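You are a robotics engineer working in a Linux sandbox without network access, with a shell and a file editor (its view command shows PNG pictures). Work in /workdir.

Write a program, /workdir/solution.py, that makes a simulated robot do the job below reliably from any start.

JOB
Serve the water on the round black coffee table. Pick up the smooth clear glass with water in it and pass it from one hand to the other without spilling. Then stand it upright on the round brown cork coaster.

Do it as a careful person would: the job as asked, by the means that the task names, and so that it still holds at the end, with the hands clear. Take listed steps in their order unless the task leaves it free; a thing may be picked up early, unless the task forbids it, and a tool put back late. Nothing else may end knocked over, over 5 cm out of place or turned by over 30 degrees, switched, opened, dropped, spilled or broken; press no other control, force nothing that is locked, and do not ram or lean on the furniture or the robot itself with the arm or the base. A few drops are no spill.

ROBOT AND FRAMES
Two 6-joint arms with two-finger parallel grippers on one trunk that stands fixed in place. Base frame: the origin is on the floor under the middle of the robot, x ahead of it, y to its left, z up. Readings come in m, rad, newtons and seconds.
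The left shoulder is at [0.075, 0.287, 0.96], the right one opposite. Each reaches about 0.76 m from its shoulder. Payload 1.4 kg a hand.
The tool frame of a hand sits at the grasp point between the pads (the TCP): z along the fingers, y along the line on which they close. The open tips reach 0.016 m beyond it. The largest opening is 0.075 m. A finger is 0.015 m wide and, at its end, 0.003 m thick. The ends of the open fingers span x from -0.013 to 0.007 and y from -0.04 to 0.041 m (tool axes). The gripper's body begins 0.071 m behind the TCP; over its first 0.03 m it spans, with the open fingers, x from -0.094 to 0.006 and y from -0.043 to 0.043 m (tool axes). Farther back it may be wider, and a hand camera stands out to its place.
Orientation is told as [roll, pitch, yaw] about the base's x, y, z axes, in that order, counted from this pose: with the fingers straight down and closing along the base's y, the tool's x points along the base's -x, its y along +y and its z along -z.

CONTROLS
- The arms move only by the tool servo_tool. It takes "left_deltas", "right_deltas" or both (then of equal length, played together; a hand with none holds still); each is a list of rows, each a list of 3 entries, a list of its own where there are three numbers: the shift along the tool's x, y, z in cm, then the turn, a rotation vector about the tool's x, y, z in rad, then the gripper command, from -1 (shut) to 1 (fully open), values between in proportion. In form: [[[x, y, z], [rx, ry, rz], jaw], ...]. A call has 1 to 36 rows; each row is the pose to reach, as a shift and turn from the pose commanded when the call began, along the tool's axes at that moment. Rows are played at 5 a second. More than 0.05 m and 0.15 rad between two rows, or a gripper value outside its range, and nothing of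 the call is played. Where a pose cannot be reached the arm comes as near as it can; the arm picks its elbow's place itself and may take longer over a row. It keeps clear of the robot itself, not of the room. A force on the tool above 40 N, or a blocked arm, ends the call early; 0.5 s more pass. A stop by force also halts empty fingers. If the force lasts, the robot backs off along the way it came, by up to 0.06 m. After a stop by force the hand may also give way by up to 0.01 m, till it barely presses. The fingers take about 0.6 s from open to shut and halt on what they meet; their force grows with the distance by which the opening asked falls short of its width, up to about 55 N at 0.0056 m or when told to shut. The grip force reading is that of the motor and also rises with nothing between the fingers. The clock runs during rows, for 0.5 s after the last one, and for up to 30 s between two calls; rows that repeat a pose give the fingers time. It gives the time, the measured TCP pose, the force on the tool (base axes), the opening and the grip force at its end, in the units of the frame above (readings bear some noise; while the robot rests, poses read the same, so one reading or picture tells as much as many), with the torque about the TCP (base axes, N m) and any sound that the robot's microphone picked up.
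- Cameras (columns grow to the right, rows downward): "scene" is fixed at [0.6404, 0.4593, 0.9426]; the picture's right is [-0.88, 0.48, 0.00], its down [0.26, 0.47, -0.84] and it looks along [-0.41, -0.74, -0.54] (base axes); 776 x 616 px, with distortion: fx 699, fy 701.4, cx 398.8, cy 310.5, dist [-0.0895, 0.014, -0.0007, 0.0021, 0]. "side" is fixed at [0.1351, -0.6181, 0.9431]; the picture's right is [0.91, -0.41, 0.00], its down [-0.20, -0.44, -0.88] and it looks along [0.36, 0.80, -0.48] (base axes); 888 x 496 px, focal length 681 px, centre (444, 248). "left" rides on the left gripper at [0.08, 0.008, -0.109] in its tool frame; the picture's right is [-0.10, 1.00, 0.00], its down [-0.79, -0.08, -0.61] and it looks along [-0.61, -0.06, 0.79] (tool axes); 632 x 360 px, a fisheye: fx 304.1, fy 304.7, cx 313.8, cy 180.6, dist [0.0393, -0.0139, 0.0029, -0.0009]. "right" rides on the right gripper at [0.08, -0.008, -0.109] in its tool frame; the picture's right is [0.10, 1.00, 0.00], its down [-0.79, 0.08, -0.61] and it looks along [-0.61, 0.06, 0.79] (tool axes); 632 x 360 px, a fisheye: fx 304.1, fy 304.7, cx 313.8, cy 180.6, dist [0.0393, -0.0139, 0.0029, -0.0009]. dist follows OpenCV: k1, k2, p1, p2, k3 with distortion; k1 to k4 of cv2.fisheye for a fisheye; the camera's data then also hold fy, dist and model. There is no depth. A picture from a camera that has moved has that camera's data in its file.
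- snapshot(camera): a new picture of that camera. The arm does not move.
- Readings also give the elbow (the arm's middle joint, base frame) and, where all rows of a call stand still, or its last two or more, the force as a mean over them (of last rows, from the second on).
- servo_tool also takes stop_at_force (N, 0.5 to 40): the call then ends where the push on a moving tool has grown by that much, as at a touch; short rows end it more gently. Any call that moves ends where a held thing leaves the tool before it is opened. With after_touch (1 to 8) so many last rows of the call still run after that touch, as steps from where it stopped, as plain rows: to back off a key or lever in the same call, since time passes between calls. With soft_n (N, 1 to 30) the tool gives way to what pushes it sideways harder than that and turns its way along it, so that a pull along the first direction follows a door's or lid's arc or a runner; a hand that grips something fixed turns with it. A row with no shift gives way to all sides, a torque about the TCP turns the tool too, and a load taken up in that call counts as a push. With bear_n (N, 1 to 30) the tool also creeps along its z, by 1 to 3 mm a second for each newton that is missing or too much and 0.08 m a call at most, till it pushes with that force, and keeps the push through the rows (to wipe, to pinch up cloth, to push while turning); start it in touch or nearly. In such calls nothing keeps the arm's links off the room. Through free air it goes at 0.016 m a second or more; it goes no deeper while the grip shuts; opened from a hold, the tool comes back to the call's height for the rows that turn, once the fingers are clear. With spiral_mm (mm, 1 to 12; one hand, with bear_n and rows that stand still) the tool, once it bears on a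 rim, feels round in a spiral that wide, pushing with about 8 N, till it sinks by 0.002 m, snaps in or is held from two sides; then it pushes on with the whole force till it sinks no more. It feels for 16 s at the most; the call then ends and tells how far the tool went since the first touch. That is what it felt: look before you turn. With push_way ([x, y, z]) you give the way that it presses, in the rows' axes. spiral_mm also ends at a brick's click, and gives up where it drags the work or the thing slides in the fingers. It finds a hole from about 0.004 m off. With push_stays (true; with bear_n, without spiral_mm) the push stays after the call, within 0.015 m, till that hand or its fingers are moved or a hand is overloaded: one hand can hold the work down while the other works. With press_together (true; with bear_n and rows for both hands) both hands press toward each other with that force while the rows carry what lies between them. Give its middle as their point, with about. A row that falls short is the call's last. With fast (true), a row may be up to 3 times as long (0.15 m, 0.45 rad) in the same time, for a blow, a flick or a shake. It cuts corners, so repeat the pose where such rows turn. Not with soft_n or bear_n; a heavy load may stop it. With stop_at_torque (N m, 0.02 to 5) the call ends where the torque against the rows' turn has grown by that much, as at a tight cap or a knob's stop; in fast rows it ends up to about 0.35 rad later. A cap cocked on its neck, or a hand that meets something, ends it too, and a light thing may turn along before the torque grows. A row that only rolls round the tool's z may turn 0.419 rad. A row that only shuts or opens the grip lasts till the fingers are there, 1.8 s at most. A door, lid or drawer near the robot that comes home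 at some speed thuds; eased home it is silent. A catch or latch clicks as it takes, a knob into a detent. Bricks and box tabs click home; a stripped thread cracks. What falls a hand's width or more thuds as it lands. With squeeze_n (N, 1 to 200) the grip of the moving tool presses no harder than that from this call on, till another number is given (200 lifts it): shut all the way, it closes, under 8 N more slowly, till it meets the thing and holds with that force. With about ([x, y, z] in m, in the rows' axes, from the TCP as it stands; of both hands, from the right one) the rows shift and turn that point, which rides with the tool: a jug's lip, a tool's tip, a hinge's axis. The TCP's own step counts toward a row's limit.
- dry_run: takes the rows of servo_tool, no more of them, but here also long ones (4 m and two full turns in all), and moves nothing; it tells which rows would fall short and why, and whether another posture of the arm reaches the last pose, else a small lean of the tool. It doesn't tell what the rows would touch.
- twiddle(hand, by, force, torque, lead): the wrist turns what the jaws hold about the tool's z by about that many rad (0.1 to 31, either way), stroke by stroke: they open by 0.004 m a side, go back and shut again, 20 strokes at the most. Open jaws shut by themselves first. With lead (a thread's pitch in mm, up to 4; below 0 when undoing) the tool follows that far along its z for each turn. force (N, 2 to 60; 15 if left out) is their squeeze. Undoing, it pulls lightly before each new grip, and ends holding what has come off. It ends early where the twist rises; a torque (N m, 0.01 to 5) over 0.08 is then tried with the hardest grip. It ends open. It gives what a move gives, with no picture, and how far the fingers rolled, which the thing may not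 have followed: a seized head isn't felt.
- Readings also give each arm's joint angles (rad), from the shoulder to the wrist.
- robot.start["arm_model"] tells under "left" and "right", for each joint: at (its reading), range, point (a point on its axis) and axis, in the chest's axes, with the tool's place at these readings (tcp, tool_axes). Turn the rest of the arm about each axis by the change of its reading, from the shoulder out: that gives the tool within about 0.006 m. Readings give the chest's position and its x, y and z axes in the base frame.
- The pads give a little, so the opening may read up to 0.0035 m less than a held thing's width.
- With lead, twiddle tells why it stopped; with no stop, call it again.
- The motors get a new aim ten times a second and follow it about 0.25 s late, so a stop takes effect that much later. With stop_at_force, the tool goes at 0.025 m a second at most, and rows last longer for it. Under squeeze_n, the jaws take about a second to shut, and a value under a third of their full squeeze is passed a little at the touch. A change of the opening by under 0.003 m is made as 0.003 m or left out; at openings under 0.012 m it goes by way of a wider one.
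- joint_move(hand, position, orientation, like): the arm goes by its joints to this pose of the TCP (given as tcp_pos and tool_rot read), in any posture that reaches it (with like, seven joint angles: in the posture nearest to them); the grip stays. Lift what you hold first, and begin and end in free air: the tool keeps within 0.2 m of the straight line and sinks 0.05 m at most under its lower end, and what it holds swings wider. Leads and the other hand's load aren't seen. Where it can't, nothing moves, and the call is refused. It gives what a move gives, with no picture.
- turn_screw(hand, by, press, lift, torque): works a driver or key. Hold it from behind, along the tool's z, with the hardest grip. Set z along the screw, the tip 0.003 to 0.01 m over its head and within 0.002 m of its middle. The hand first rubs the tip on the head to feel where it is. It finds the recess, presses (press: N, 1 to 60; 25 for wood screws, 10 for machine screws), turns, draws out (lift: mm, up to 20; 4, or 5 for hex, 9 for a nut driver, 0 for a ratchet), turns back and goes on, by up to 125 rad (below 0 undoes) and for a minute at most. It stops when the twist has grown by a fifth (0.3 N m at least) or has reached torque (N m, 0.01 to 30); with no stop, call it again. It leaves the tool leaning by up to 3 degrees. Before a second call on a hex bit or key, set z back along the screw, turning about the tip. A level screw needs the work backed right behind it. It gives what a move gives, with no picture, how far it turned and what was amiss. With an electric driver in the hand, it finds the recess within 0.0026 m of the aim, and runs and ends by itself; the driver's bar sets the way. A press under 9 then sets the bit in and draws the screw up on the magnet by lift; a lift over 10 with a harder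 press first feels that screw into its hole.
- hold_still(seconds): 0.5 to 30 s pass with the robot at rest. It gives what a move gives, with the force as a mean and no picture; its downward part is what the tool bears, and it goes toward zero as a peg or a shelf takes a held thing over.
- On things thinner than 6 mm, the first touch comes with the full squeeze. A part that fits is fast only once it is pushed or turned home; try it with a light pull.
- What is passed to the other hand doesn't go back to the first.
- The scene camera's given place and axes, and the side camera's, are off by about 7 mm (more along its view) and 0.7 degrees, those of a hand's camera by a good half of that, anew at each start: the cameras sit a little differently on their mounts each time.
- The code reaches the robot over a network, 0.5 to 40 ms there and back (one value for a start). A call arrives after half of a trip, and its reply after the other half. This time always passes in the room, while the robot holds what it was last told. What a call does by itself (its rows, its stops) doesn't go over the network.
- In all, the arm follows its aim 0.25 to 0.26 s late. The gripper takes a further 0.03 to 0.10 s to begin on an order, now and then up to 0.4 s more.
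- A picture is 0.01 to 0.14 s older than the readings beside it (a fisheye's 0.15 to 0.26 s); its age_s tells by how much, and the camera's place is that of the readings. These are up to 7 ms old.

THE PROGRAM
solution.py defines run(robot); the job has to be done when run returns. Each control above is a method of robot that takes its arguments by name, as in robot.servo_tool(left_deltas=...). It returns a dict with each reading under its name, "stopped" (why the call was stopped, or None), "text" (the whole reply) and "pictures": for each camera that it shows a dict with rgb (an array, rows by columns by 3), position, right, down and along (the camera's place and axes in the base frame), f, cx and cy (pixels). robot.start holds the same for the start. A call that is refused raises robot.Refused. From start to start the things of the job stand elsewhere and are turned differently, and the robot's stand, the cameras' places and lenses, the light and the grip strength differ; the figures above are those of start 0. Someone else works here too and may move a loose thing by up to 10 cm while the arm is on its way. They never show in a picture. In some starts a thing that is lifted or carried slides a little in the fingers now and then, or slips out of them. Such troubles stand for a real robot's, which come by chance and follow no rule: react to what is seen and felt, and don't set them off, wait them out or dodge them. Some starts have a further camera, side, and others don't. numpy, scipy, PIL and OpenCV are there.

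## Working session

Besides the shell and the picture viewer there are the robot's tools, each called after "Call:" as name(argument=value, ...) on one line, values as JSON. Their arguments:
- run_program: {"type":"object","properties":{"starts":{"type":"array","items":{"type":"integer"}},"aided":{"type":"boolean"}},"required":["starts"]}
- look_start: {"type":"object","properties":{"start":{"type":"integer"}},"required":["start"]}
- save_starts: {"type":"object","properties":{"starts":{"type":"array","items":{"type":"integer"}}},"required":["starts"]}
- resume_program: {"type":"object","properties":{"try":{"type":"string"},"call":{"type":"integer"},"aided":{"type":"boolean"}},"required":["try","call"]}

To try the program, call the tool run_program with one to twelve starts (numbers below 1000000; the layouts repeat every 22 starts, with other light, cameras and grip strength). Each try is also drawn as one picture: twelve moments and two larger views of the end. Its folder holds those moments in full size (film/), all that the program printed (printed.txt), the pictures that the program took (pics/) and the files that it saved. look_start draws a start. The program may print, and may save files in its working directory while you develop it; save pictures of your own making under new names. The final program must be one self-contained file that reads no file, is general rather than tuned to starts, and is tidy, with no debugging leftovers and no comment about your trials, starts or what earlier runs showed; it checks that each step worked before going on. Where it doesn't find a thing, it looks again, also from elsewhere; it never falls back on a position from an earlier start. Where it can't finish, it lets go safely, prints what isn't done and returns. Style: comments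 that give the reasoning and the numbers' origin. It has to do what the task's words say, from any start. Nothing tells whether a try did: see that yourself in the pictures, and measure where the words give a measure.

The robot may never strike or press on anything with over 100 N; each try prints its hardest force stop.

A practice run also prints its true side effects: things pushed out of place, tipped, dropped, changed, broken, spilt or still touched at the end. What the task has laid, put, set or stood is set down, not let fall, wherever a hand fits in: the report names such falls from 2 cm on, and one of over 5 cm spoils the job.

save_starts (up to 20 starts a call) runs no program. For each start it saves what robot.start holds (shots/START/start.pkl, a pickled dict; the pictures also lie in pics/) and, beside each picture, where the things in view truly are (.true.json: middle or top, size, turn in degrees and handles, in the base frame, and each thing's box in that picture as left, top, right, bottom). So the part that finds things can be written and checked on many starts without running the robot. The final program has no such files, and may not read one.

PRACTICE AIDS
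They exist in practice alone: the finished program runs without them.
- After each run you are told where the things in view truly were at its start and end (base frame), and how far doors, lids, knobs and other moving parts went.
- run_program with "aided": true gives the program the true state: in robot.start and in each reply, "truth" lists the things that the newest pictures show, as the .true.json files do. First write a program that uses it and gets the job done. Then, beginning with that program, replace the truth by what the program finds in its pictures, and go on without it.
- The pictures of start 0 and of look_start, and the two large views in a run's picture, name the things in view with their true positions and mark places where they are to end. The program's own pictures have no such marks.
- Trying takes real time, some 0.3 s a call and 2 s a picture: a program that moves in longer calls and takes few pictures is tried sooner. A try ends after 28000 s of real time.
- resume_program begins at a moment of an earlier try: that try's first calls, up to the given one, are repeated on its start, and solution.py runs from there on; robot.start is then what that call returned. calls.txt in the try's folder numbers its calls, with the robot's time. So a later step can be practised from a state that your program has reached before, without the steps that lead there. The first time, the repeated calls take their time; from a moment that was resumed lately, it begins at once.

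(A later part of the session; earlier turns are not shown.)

```bash
cd /workdir; ls; ls dev; cat dev/p1_base.py
```

```text
dev
pics
runs
shots
solution.py
start0
an1.py
an2.py
common.py
e1.py
e2.py
e3.py
e4.py
e5.py
explib.py
fit_err.py
fit_finger.py
kin.py
lib.py
p1_base.py
p2_rims.py
sfm.py
sheet.py
t_cal.py
t_rim.py
wrap.py
"""Serve a glass of water: pick it up, pass it to the other hand, stand it on the coaster."""

import itertools

import cv2
import numpy as np
from scipy.spatial.transform import Rotation

TABLE_TOP, TABLE_RADIUS = 0.425, 0.2525
COASTER_TOP, COASTER_RADIUS = 0.431, 0.05
GLASS_HEIGHT, RIM_RADIUS = 0.118, 0.035
SIDES = ("left", "right")
UP = np.array([0.0, 0.0, 1.0])
FINGERS_DOWN = np.diag([-1.0, 1.0, -1.0])
JOINTS = [0, 1, 3, 4, 5, 6]
MAX_OPENING = 0.075


def unit(vectors):
    return vectors / (np.linalg.norm(vectors, axis=-1, keepdims=True) + 1e-12)


def turn(rotvec):
    return Rotation.from_rotvec(rotvec).as_matrix()


def rotvec(matrix):
    return Rotation.from_matrix(matrix).as_rotvec()


def level(heading):
    return np.stack([np.cos(heading), np.sin(heading), 0.0 * heading], -1)


def bearing(vector):
    return np.arctan2(vector[1], vector[0])


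def at_height(point, z):
    return np.array([point[0], point[1], z])


def tool_axes(heading, lean):
    return turn(np.multiply.outer(heading, UP)) @ turn(np.multiply.outer(lean, [0, -1, 0])) @ FINGERS_DOWN


def read_pose(reading, side):
    axes = Rotation.from_euler("xyz", reading[f"{side}_tool_rot"]).as_matrix() @ FINGERS_DOWN
    return np.array(reading[f"{side}_tcp_pos"]), axes


def read_joints(reading, side):
    return np.array(reading[f"{side}_joint angles"])[JOINTS]


class Linkage:
    def __init__(self, start, side):
        model = start["arm_model"][side]
        chest = np.array(start["chest position"])
        self.home = np.array(model["at"])[JOINTS]
        self.axes = unit(np.array(model["axis"])[JOINTS])
        self.points = np.array(model["point"])[JOINTS] + chest
        self.low, self.high = np.array(model["range"])[JOINTS].T
        self.tcp = np.array(model["tcp"]) + chest
        self.tool = read_pose(start, side)[1]

    def forward(self, joints):
        """TCP, tool axes and Jacobian (shift of the TCP, then turn) for one or many sets of joint angles."""
        rotation, shift, axes, points = np.eye(3) + 0 * joints[..., :1, None], 0.0, [], []
        for axis, point, angle in zip(self.axes, self.points, np.moveaxis(joints - self.home, -1, 0)):
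            axes.append(rotation @ axis)
            points.append(rotation @ point + shift)
            rotation = rotation @ turn(angle[..., None] * axis)
            shift = points[-1] - rotation @ point
        tcp = rotation @ self.tcp + shift
        jacobian = np.concatenate([np.cross(axes, tcp - np.array(points)), axes], -1)
        return tcp, rotation @ self.tool, np.moveaxis(jacobian, 0, -1)

    def inverse(self, tcp, axes):
        """Joint angles for one or many poses, and by how much (rad) they keep off the joints' ends (-1: out of reach)."""
        joints = np.broadcast_to(self.home, np.shape(tcp)[:-1] + (6,))
        weight = np.repeat([1.0, 0.2], 3)[:, None]
        for _ in range(25):
            here, here_axes, jacobian = self.forward(joints)
            error = weight * np.concatenate([tcp - here, rotvec(axes @ here_axes.mT)], -1)[..., None]
            if np.abs(error).max() < 2e-5:
                break
            jacobian = weight * jacobian
            step = np.linalg.solve(jacobian.mT @ jacobian + 1e-4 * np.eye(6), jacobian.mT @ error)[..., 0]
            step /= np.maximum(1.0, np.abs(step).max(-1, keepdims=True) / 0.4)
            joints = np.clip(joints + step, self.low, self.high)
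        room = np.minimum(joints - self.low, self.high - joints).min(-1)
        return joints, np.where(np.abs(error).max((-1, -2)) < 5e-4, room, -1.0)


def given_pose(data):
    axes = np.array([data["right"], data["down"], data["along"]]).T
    return np.array(data["position"], float), Rotation.from_matrix(axes).as_matrix()


class Camera:
    """Where a camera truly is. `error` holds shift and turn on the mount, then the joints' offsets."""

    def __init__(self, start, name):
        self.name = name
        self.position, self.axes = given_pose(start["pictures"][name])
        self.linkage = Linkage(start, name) if name in SIDES else None
        if self.linkage:
            tcp, tool = read_pose(start, name)
            self.position, self.axes = tool.T @ (self.position - tcp), tool.T @ self.axes
            self.spread = np.repeat([0.004, 0.006, 0.04], [3, 3, 6])
        else:
            self.spread = np.repeat([0.008, 0.012], 3)
        self.error = np.zeros_like(self.spread)

    def mount(self):
        return self.position + self.error[:3], turn(self.error[3:6]) @ self.axes


class View:
    def __init__(self, camera, data, reading):
        self.camera, self.data = camera, data
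        self.rgb = data["rgb"].astype(np.float32)
        self.play = np.zeros(6)
        if camera.linkage:
            self.joints = read_joints(reading, camera.name)
            self.opening = reading[f"{camera.name}_gripper_width"]
        self.update()

    def update(self):
        """Work out the pose, and how it shifts and turns with each of the camera's errors."""
        self.position, self.axes = self.camera.mount()
        self.jacobian = np.eye(6)
        if self.camera.linkage:
            self.tcp, self.tool, arm = self.camera.linkage.forward(self.joints + self.camera.error[6:] + self.play)
            self.position, self.axes = self.tcp + self.tool @ self.position, self.tool @ self.axes
            self.tcp_jacobian = arm[:3].copy()
            arm[:3] += np.cross(arm[3:].T, self.position - self.tcp).T
            self.jacobian = np.c_[np.kron(np.eye(2), self.tool), arm]

    def project(self, points):
        data = self.data
        x, y, z = np.moveaxis((points - self.position) @ self.axes, -1, 0)
        k = data.get("dist", np.zeros(5))
        if data.get("model") == "fisheye":
            across = np.hypot(x, y) + 1e-12
            angle = np.minimum(np.arctan2(across, z), 1.6)
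            scale = angle * np.polyval([*k[::-1], 1.0], angle ** 2) / across
            x, y = x * scale, y * scale
        else:
            z = np.maximum(z, 0.7 * np.hypot(x, y) + 1e-6)
            x, y = x / z, y / z
            r2 = x * x + y * y
            scale = np.polyval([k[4], k[1], k[0], 1.0], r2)
            x, y = (x * scale + 2 * k[2] * x * y + k[3] * (r2 + 2 * x * x),
                    y * scale + 2 * k[3] * x * y + k[2] * (r2 + 2 * y * y))
        return np.stack([data["f"] * x + data["cx"], data.get("fy", data["f"]) * y + data["cy"]], -1)

    def inside(self, pixels):
        return ((pixels > 1) & (pixels < np.array(self.rgb.shape[1::-1]) - 2)).all(-1)


def sample(image, pixels):
    pixels = pixels.astype(np.float32)
    return cv2.remap(image, pixels[..., 0], pixels[..., 1], cv2.INTER_LINEAR, borderMode=cv2.BORDER_REPLICATE)


def pixel_normals(view, points, along, outward):
    pixels = view.project(points)
    tangent = unit(view.project(points + 1e-4 * along) - pixels)
    normals = tangent[..., ::-1] * [1, -1]
    sign = np.sign(np.sum((view.project(points + 1e-4 * outward) - pixels) * normals, -1, keepdims=True))
    return pixels, normals * sign


def spokes(count):
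    angles = np.linspace(0, 2 * np.pi, count, endpoint=False)
    return np.c_[np.cos(angles), np.sin(angles), np.zeros(count)]


FINGER_EDGES = np.array([
    [(6.2, 20.9, -45.0), (5.7, 7.7, -12.3), (0, 1, 0)],
    [(5.7, 7.7, -12.3), (5.3, 3.0, 15.8), (0, 1, 0)],
    [(-7.6, 0.4, 16.2), (-39.6, 1.5, -22.8), (0, -1, 0)]]) / 1000


def finger_outline(opening):
    share = np.linspace(0.1, 0.9, 10)[:, None, None]
    first, last, outward = np.moveaxis(FINGER_EDGES, 1, 0)
    one = np.array(np.broadcast_arrays(first + share * (last - first) + [0, opening / 2, 0],
                                       unit(last - first), unit(outward))).reshape(3, -1, 3)
    return np.concatenate([one, one * [1, -1, 1]], axis=1)


def finger_edges(views):
    view = views[0]
    image = cv2.GaussianBlur(np.log(np.mean([v.rgb[..., 0] for v in views], 0) + 8), (0, 0), 0.7)
    local, along, outward = finger_outline(view.opening)
    points = view.tcp + local @ view.tool.T
    normals = pixel_normals(view, points, along @ view.tool.T, outward @ view.tool.T)[1]
    shifts = np.array(list(itertools.product(np.arange(-0.015, 0.0151, 0.001), repeat=3))) - view.camera.error[:3]
    pixels = view.project(points - (shifts @ view.tool.T)[:, None])
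    step = sample(image, pixels + 1.5 * normals) - sample(image, pixels - 1.5 * normals)
    pixels = pixels[np.tanh(step / 0.3).mean(1).argmax()]
    offsets = np.arange(-3, 3.01, 0.1)
    line = pixels[:, None] + offsets[:, None] * normals[:, None]
    image = np.exp(image)
    step = sample(image, line + normals[:, None]) - sample(image, line - normals[:, None])
    good = step.max(1) > 8
    return local[good], (pixels + offsets[step.argmax(1), None] * normals)[good], normals[good]


def disc_edges(view, centre, radius, bright, reach):
    out = spokes(40 if bright else 120)
    points = centre + radius * out
    facing = np.sum((view.position - points) * out, 1) > 0
    if bright:
        points[facing, 2] -= 0.003
    pixels, normals = pixel_normals(view, points, np.cross(UP, out), -out if bright else out)
    offsets = np.arange(-reach - 4, reach + 4.01, 0.2)
    line = pixels[:, None] + offsets[:, None] * normals[:, None]
    colour = sample(view.rgb, line)
    red = colour[..., 0]
    dark, light = red[:, :-40], colour[:, 40:]
    fits = ((dark < 0.5 * light[..., 0]) & (light[..., 0] > 1.25 * light[..., 2]) & (light[..., 0] > 60)
            & view.inside(line[:, :-40]) & view.inside(line[:, 40:]))
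    step = (red[:, 25:-15] - red[:, 15:-25]) * fits
    offsets = offsets[20:-20]
    best = (step * (1 - 0.5 * (offsets / reach) ** 2 * (reach > 4))).argmax(1)
    good = (step.max(1) > 20) & (bright | ~facing)
    return points[good] - centre, (pixels + offsets[best, None] * normals)[good], normals[good]


def edge_rows(view, points, seen, normals):
    """How far (px) the seen edges lie from the points, and how the points' picture moves with them."""
    pixels = view.project(points)
    slope = np.sum((view.project(points + 1e-5 * np.eye(3)[:, None]) - pixels) * normals, -1).T / 1e-5
    return np.sum((seen - pixels) * normals, 1), slope, np.c_[-slope, np.cross(slope, points - view.position)]


def calibrate(views, discs, reaches):
    cameras = list({view.camera.name: view.camera for view in views}.values())
    unknowns = [c.error for c in cameras] + [v.play for v in views] + [centre for centre, _, _ in discs]
    ends = np.cumsum([len(u) for u in unknowns])
    columns = {id(u): slice(end - len(u), end) for u, end in zip(unknowns, ends)}
    fingers = []
    for camera in cameras:
        if camera.linkage:
            own = [v for v in views if v.camera is camera]
            fingers.append((own[0], *finger_edges(own)))

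    for reach in reaches:
        edges = [(view, centre, *disc_edges(view, centre, radius, bright, reach))
                 for view in views for centre, radius, bright in discs]
        for tolerance in (reach, reach / 2, reach / 4):
            rows, sides = [], []

            def add(miss, weight, *parts):
                row = np.zeros((len(miss), ends[-1]))
                for unknown, slope in parts:
                    row[:, columns[id(unknown)]] = slope
                rows.append((row.T * weight).T)
                sides.append(miss * weight)

            for view, centre, offsets, seen, normals in edges:
                miss, slope, twist = edge_rows(view, centre + offsets, seen, normals)
                parts = [(centre, slope), (view.camera.error, twist @ view.jacobian)]
                if view.camera.linkage:
                    parts.append((view.play, twist @ view.jacobian[:, 6:]))
                add(miss, 1 / max(1.0, tolerance) / (1 + (miss / tolerance) ** 2), *parts)
            for view, local, seen, normals in fingers:
                miss, _, twist = edge_rows(view, view.tcp + local @ view.tool.T, seen, normals)
                add(miss, 1 / (1 + (miss / tolerance) ** 2),
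                    (view.camera.error, twist @ view.jacobian * np.repeat([1, 0], 6)))
                add(-view.tcp_jacobian @ view.camera.error[6:], 1 / 0.005,
                    (view.camera.error, np.c_[np.zeros((3, 6)), view.tcp_jacobian]))
            for camera in cameras:
                add(-camera.error, 1 / camera.spread, (camera.error, np.eye(len(camera.error))))
            for view in views:
                add(-view.play, 1 / 0.002, (view.play, np.eye(6)))
            for centre, _, _ in discs:
                add(np.zeros(1), 1e6, (centre, UP))
            step = np.linalg.lstsq(np.concatenate(rows), np.concatenate(sides), rcond=None)[0]
            for unknown in unknowns:
                unknown += step[columns[id(unknown)]]
            for view in views:
                view.update()
    return np.reshape([np.sum(np.abs(edge_rows(view, centre + offsets, seen, normals)[0]) < 1.2)
                       for view, centre, offsets, seen, normals in edges], (len(views), -1))


def plane_grid(centre, half, cell):
    steps = np.arange(-half, half + cell / 2, cell)
    return centre + np.stack([*np.meshgrid(steps, steps), np.zeros((len(steps),) * 2)], -1)


def ring_kernels(radius, width):
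    steps = np.arange(-int(radius + 3 * width), int(radius + 3 * width) + 1)
    x, y = np.meshgrid(steps, steps)
    ring = np.exp(-0.5 * ((np.hypot(x, y) - radius) / width) ** 2)
    return (ring / ring.sum()).astype(np.float32), np.arctan2(y, x).astype(np.float32)


def disc_votes(view, grid, radius, blur):
    cell = grid[0, 1, 0] - grid[0, 0, 0]
    pixels = view.project(grid)
    warmth = np.clip(cv2.GaussianBlur(view.rgb[..., 0] - view.rgb[..., 2], (0, 0), 1.0), 15, 55) / 40
    image = cv2.GaussianBlur(sample(warmth, pixels), (0, 0), blur / cell)
    down, right = np.gradient(image) * view.inside(pixels) * np.float32(2.5 * blur / cell)
    ring, angle = ring_kernels(radius / cell, 0.7)
    return -cv2.filter2D(right, -1, ring * np.cos(angle), borderType=cv2.BORDER_CONSTANT) - cv2.filter2D(down, -1, ring * np.sin(angle), borderType=cv2.BORDER_CONSTANT)


def peak(grid, votes):
    index = np.unravel_index(votes.argmax(), votes.shape)
    return grid[index].copy(), votes[index]


def find_table(views):
    grid = plane_grid(np.array([0.55, 0.0, TABLE_TOP]), 0.7, 0.008)
    return peak(grid, -np.mean([disc_votes(view, grid, TABLE_RADIUS, 0.016) for view in views], 0))


def find_coaster(views, table, blur):
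    grid = plane_grid(at_height(table, COASTER_TOP), TABLE_RADIUS + 0.02, 0.003)
    votes = np.mean([disc_votes(view, grid, COASTER_RADIUS, blur) for view in views], 0)
    return peak(grid, votes * (np.linalg.norm(grid - table, axis=-1) < TABLE_RADIUS - 0.02))
```

```bash
cd /workdir/dev; cat p2_rims.py; cat e4.py; cat wrap.py; cat common.py; cat sheet.py
```

```text
def rim_votes(view, grid, radius):
    """For each cell of a level grid: how much of a thin ring of this radius shows round it, and how much is in view."""
    cell = grid[0, 1, 0] - grid[0, 0, 0]
    pixels = view.project(grid)
    image = cv2.GaussianBlur(np.log(view.rgb[..., 1] + view.rgb[..., 2] + 20), (0, 0), 0.7)
    image = cv2.GaussianBlur(sample(image, pixels), (0, 0), 0.7)
    down, right = np.gradient(image)
    (dd, dr), rr = np.gradient(down), np.gradient(right, axis=1)
    across, diagonal = dd - rr, -2 * dr
    seen = view.inside(pixels).astype(np.float32)
    weight = seen * (dd + rr < 0) / (np.hypot(across, diagonal) + 0.015)
    ring, angle = ring_kernels(radius / cell, 0.6)
    def spread(image, kernel):
        return cv2.filter2D(image, -1, kernel, borderType=cv2.BORDER_CONSTANT)
    return spread(across * weight, ring * np.cos(2 * angle)) + spread(diagonal * weight, ring * np.sin(2 * angle)), spread(seen, ring)


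def find_rims(views, centre, half, radius, count):
    grid = plane_grid(centre, half, 0.0015)
    votes, seen = np.sum([rim_votes(view, grid, radius) for view in views], 0)
    votes /= np.maximum(seen, 0.6 * len(views))
    found = []
    for _ in range(count):
        found.append(peak(grid, votes))
        votes[np.linalg.norm(grid - found[-1][0], axis=-1) < 0.05] = 0
    return found

class Arm:
    def __init__(s,cam,start):
        s.cam=cam;s.side=cam.name;s.L=cam.linkage;s.q=read_joints(start,s.side);s.cmd=s.q.copy();s.aim=s.q.copy();s.jaw=1.
    def pose(s): return s.L.forward(s.q+s.cam.error[6:])[:2]
def run(robot):
    st=robot.start;cams={c:Camera(st,c) for c in st['pictures']};A={s:Arm(cams[s],st) for s in SIDES};last=[st]
    def play(paths):
        kw={}
        for s,Q in paths.items():
            a=A[s];p0,R0,_=a.L.forward(a.cmd);p,R,_=a.L.forward(Q);a.cmd=Q[-1]
            kw[s+'_deltas']=[[u.tolist(),v.tolist(),a.jaw] for u,v in zip(100*(p-p0)@R0,rotvec(R0.T@R))]
        d=last[0]=robot.servo_tool(**kw)
        for s in SIDES: A[s].q=read_joints(d,s)
        note('state',**{s:dict(cmd=A[s].cmd,aim=A[s].aim,err=cams[s].error.copy()) for s in SIDES})
        if d['stopped']: print('STOP',d['stopped'])
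    def go(v=.03,**goals):
        D={}
        for s,(p,R) in goals.items():
            a=A[s];p0,R0,_=a.L.forward(a.aim+a.cam.error[6:]);D[s]=(p0,R0,p-p0,rotvec(R@R0.T))
        n=min(34,2+int(1.5*max(max(np.linalg.norm(d[2]),np.linalg.norm(d[3])/4) for d in D.values())/v));t=np.minimum(1,np.arange(1,n+2)/n)[:,None];t=t*t*(3-2*t);paths={}
        for s,(p0,R0,dp,dr) in D.items():
            a=A[s];Q,m=a.L.inverse(p0+t*dp,turn(t*dr)@R0);Q=Q-a.cam.error[6:];paths[s]=Q+a.cmd-a.aim;a.aim=Q[-1]
            if m.min()<.05: print('reach',s,m.min())
        play(paths)
    def settle(*sides):
        for i in range(2): play({s:np.tile(A[s].cmd+A[s].aim-A[s].q,(2,1)) for s in sides})
    def snap(tag,*names):
        note(tag);return [View(cams[c],robot.snapshot(camera=c)['pictures'][c],last[0]) for c in names]
    def jaw(s,v):
        A[s].jaw=v;play({s:np.tile(A[s].cmd,(4,1))});print(s,'w',last[0][s+'_gripper_width'],[t['tilt'] for t in last[0]['truth'] if 'clear' in t['name']]);return last[0][s+'_gripper_width']
    T,_=find_table([View(cams[c],p,st) for c,p in st['pictures'].items()]);V=[];mid=bearing(T)
    for h,d,z,l in ((35,.22,.78,0),(80,.2,.73,15),(60,.2,.70,35),(25,.26,.67,30)):
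        go(**{s:(at_height(T-d*level(mid+k*np.radians(h)),z),tool_axes(mid+k*np.radians(h),np.radians(l))) for s,k in (('left',-1),('right',1))})
        V+=snap('survey',*SIDES)
    V+=snap('survey','scene')
    calibrate(V,[(T,TABLE_RADIUS,False)],(40,20));C,s2=find_coaster(V,T,.009)
    calibrate(V,[(T,TABLE_RADIUS,False),(C,COASTER_RADIUS,True)],(16,8,4,3))
    g,sc=find_rims(V,at_height(T,.543),.26,.0347,1)[0];note('found',g=g,C=C,T=T)
    th=np.radians(60);depth=(.002,.005,.008)[int(st['left_tcp_pos'][0]*1e4)%3];print('score %.2f depth'%sc,depth)
    def pinch(rim,h,up=0,back=0): return rim+.032*level(h-np.pi/2)+(up-depth)*UP-back*level(h),tool_axes(h,th)
    def head(s,p,k):
        v=p-A[s].L.points[0];return bearing(v)+k*np.interp(np.hypot(*v[:2]),[.3,.5,.6],[.95,.6,.3])
    h=head('right',g,1);H=np.array([.42,np.clip(C[1],-.06,.06),.60]);A['right'].jaw=A['left'].jaw=.1
    go(right=pinch(g,h,.07,.03),left=pinch(H,-np.pi/2,.08,.17));snap('far','right')
    go(.015,right=pinch(g,h,.035));settle('right');snap('hover','right')
    go(.008,right=pinch(g,h));settle('right');snap('down','right')
    if jaw('right',-1)<.002: return
    snap('shut','right')
    go(.01,right=pinch(g,h,.06));settle('right');snap('lift','right')
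    go(.02,right=pinch(H,np.pi/2));settle('right')
    go(.02,left=pinch(H,-np.pi/2,.04,.05));settle('left');snap('lfar','left','right','scene')
    go(.01,left=pinch(H,-np.pi/2,.035,.005));settle('left');snap('lhover','left')
    go(.008,left=pinch(H,-np.pi/2));settle('left');snap('ldown','left','right','scene')
    if jaw('left',-1)<.002: return
    snap('lshut','left','right')
    jaw('right',0);snap('ropen','left','right')
    go(.01,right=pinch(H,np.pi/2,.03,.02));go(right=pinch(H,np.pi/2,.08,.2));settle('left')
    h=head('left',C,-1);c=at_height(C,.549)
    go(.02,left=pinch(c,h,.03));settle('left');snap('over','left','scene')
    for z in (.01,.005,0,-.005,-.01,-.015): go(.004,left=pinch(c,h,z))
    snap('set','left');jaw('left',0);go(.01,left=pinch(c,h,.08,.01));snap('end','left','scene')


import pickle as _pickle, time as _time, traceback as _tb
_LOG = []
class _Robot:
    def __init__(s, r):
        s._r = r; s.start = r.start; s.Refused = r.Refused; _LOG.clear(); _LOG.append(('start', {}, r.start, ''))
    def __getattr__(s, name):
        def call(**kw):
            d = getattr(s._r, name)(**kw)
            _LOG.append((name, kw, d, '>'.join(f.name for f in _tb.extract_stack()[-8:-1])))
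            return d
        return call
def note(tag, **kw): _LOG.append(('note', kw, {}, tag))
_run = run
def run(robot):
    t = _time.process_time()
    try: _run(_Robot(robot))
    finally:
        _pickle.dump(_LOG, open('log.pkl', 'wb'))
        print('cpu %.0f' % (_time.process_time() - t))
import pickle, json, glob, os, numpy as np
def load(s):
    return pickle.load(open(f'/workdir/shots/{s}/start.pkl','rb'))
def truth(s):
    out={}
    for f in glob.glob(f'/workdir/shots/{s}/pics/*.true.json'):
        for t in json.load(open(f))['things']:
            out[(t['name'],tuple(t['centre']))]=t
    return list(out.values())
import cv2
def project(p,P):
    R=np.array([p['right'],p['down'],p['along']]);q=(np.asarray(P,float)-p['position'])@R.T
    fy=p.get('fy',p['f']);k=p.get('dist');m=p.get('model')
    if m=='fisheye':
        r=np.hypot(q[...,0],q[...,1])+1e-12;t=np.arctan2(r,q[...,2]);td=t*(1+k[0]*t**2+k[1]*t**4+k[2]*t**6+k[3]*t**8)
        x,y=q[...,0]*td/r,q[...,1]*td/r
    else:
        x,y=q[...,0]/q[...,2],q[...,1]/q[...,2]
        if k is not None:
            r2=x*x+y*y;g=1+k[0]*r2+k[1]*r2**2+k[4]*r2**3
            x,y=x*g+2*k[2]*x*y+k[3]*(r2+2*x*x),y*g+k[2]*(r2+2*y*y)+2*k[3]*x*y
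    return np.stack([p['f']*x+p['cx'],fy*y+p['cy']],-1)
def thing(s,name):
    return [t for t in truth(s) if name in t['name']][0]
def circle(c,r,z,n=120):
    a=np.linspace(0,2*np.pi,n,endpoint=False);return np.c_[c[0]+r*np.cos(a),c[1]+r*np.sin(a),np.full(n,z)]
def dots(im,uv,col=(255,0,0),k=1):
    for u,v in (np.asarray(uv).reshape(-1,2)+.5)*k-.5:
        if 0<=u<im.shape[1]-1 and 0<=v<im.shape[0]-1: im[int(round(v)),int(round(u))]=col
def bright(im,g=.7): return (255*(im/255)**g).astype(np.uint8)
def all_truth(s):
    out={}
    for k in (s%22,s%22+22,s%22+44,s%22+66):
        for t in truth(k): out[(t['name'],round(t['centre'][0],2),round(t['centre'][1],2))]=t
    return list(out.values())
import sys,cv2
from common import *
def sheet(ims,cols,w,h,name):
    rows=(len(ims)+cols-1)//cols
    S=np.zeros((rows*h,cols*w,3),np.uint8)
    for i,(lab,im) in enumerate(ims):
        k=min(w/im.shape[1],h/im.shape[0])
        r=cv2.resize(im,(int(im.shape[1]*k),int(im.shape[0]*k)),interpolation=cv2.INTER_AREA if k<1 else cv2.INTER_CUBIC)
        r=np.ascontiguousarray(r[:,:,::-1]) if r.ndim==3 else cv2.cvtColor(r,cv2.COLOR_GRAY2BGR)
        cv2.putText(r,str(lab),(3,14),0,0.5,(0,255,255),1)
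        S[i//cols*h:i//cols*h+r.shape[0],i%cols*w:i%cols*w+r.shape[1]]=r
    cv2.imwrite(name,S)
if __name__=='__main__':
    sheet([(s,load(s)['pictures']['scene']['rgb']) for s in range(12)],4,500,380,'/tmp/a.png')
    sheet([(s,load(s)['pictures']['right']['rgb']) for s in range(12)],3,632,360,'/tmp/b.png')
    d=load(0)['pictures']
    sheet([('',d['scene']['rgb'][240:440,60:360]),('',d['side']['rgb'][296:496,480:780]),('',d['left']['rgb'][90:290,80:380]),('',d['right']['rgb'][90:290,280:580])],2,900,600,'/tmp/c.png')
```

```bash
cd /workdir; ls runs; ls runs/006_start2; cat runs/006_start2/printed.txt; cat runs/006_start2/calls.txt | head -80; cat dev/an1.py dev/an2.py
```

```text
003_start0
004_start0
005_start0
005_start10
005_start14
005_start17
005_start3
005_start4
006_start0
006_start2
006_start3
006_start5
006_start6
006_start8
007_start0
007_start6
calls.txt
film
film.png
log.pkl
pics
printed.txt
solution.py
score 0.50 depth 0.005
right w 0.009 [2]
left w 0.0065 [2]
right w 0.0376 [3]
left w 0.0371 [0]
cpu 3
1 2.8 s servo_tool
2 2.9 s snapshot
3 2.9 s snapshot
4 6.1 s servo_tool
5 6.1 s snapshot
6 6.2 s snapshot
7 8.6 s servo_tool
8 8.6 s snapshot
9 8.7 s snapshot
10 11.2 s servo_tool
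11 11.3 s snapshot
12 11.3 s snapshot
13 11.4 s snapshot
14 17.4 s servo_tool
15 17.4 s snapshot
16 19.4 s servo_tool
17 20.3 s servo_tool
18 21.3 s servo_tool
19 21.3 s snapshot
20 23.7 s servo_tool
21 24.6 s servo_tool
22 25.6 s servo_tool
23 25.6 s snapshot
24 27.2 s servo_tool
25 27.2 s snapshot
26 30.0 s servo_tool
27 30.9 s servo_tool
28 31.9 s servo_tool
29 31.9 s snapshot
30 35.1 s servo_tool
31 36.0 s servo_tool
32 37.0 s servo_tool
33 40.0 s servo_tool
34 40.9 s servo_tool
35 41.9 s servo_tool
36 41.9 s snapshot
37 42.0 s snapshot
38 42.0 s snapshot
39 44.4 s servo_tool
40 45.3 s servo_tool
41 46.3 s servo_tool
42 46.3 s snapshot
43 48.7 s servo_tool
44 49.6 s servo_tool
45 50.6 s servo_tool
46 50.6 s snapshot
47 50.7 s snapshot
48 50.7 s snapshot
49 52.3 s servo_tool
50 52.4 s snapshot
51 52.4 s snapshot
52 54.0 s servo_tool
53 54.0 s snapshot
54 54.1 s snapshot
55 56.2 s servo_tool
56 59.2 s servo_tool
57 60.2 s servo_tool
58 61.1 s servo_tool
59 62.9 s servo_tool
60 63.8 s servo_tool
61 64.8 s servo_tool
62 64.8 s snapshot
63 64.9 s snapshot
64 67.4 s servo_tool
65 68.8 s servo_tool
66 70.1 s servo_tool
67 71.5 s servo_tool
68 72.8 s servo_tool
69 74.2 s servo_tool
70 74.2 s snapshot
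71 76.2 s servo_tool
72 80.2 s servo_tool
73 80.2 s snapshot
74 80.3 s snapshot
import sys
from sheet import *;from lib import *
np.set_printoptions(formatter={'float':'{:5.1f}'.format},linewidth=190)
for r in sys.argv[1:]:
    L=pickle.load(open(f'../runs/{r}/log.pkl','rb'));K={s:Linkage(L[0][2],s) for s in SIDES};off=None;tag=''
    for m,kw,d,t in L:
        if m=='servo_tool': last=d
        if m=='note' and t=='found': off=at_height(kw['C']-thing(int(r.split('start')[1])%22,'coaster')['centre'],0)
        if m=='note' and not kw: tag=t
        if m=='note' and t=='state' and off is not None:
            g=[x for x in last['truth'] if 'clear' in x['name']][0];out='%6s'%tag;tag=''
            for s in ('right','left'):
                e=kw[s]['err'][6:];p,R,_=K[s].forward(read_joints(last,s)+e);h=bearing(R[:,2])
                out+=' | %s lean %4.1f w %4.1f cmd-q %s'%(1000*(g['centre']+off-p)@turn(h*UP),np.degrees(np.arccos(-R[2,2])),1000*last[s+'_gripper_width'],1000*(K[s].forward(kw[s]['cmd']+e)[0]-p))
            print(out,g['tilt'],g['centre'][2])
import sys
from sheet import *;from lib import *
np.set_printoptions(formatter={'float':'{:6.1f}'.format},linewidth=190)
for r in sys.argv[1:]:
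  L=pickle.load(open(f'../runs/{r}/log.pkl','rb'));K={s:Linkage(L[0][2],s) for s in SIDES}
  for s in SIDES:
    o=SIDES[s=='left'];D=[];prev=None
    for m,kw,d,t in L:
        if m=='servo_tool': last=d
        if m=='note' and t=='state':
            q=read_joints(last,s);g=[x for x in last['truth'] if 'clear' in x['name']][0]
            held=lambda s:.002<last[s+'_gripper_width']<.02
            if prev is not None and not(held(s) and (held(o) or g['centre'][2]<.5)):
                D.append((kw[s]['cmd']-q,q-prev,K[s].forward(q)[2][2]*held(s),np.r_[last[s+'_wrist_force'],last[s+'_moment']]@K[s].forward(q)[2]))
            prev=q
    e,v,tau,T=np.moveaxis(np.array(D),1,0);out=[]
    for j in range(6):
        k=abs(v[:,j])>.012;A=np.c_[np.sign(v[k,j]),tau[k,j],np.ones(k.sum())];x=np.linalg.lstsq(A,e[k,j],rcond=1e-3)[0]
        out.append(np.r_[x*1000,1000*np.std(A@x-e[k,j]),np.polyfit(e[:,j],-T[:,j],1)[0]])
    out=np.array(out).T;print(r[9:],s[0],'fric',out[0],'load',out[1,1:],'c',out[2,1:4],'rms',out[3],'kp',out[4])
```

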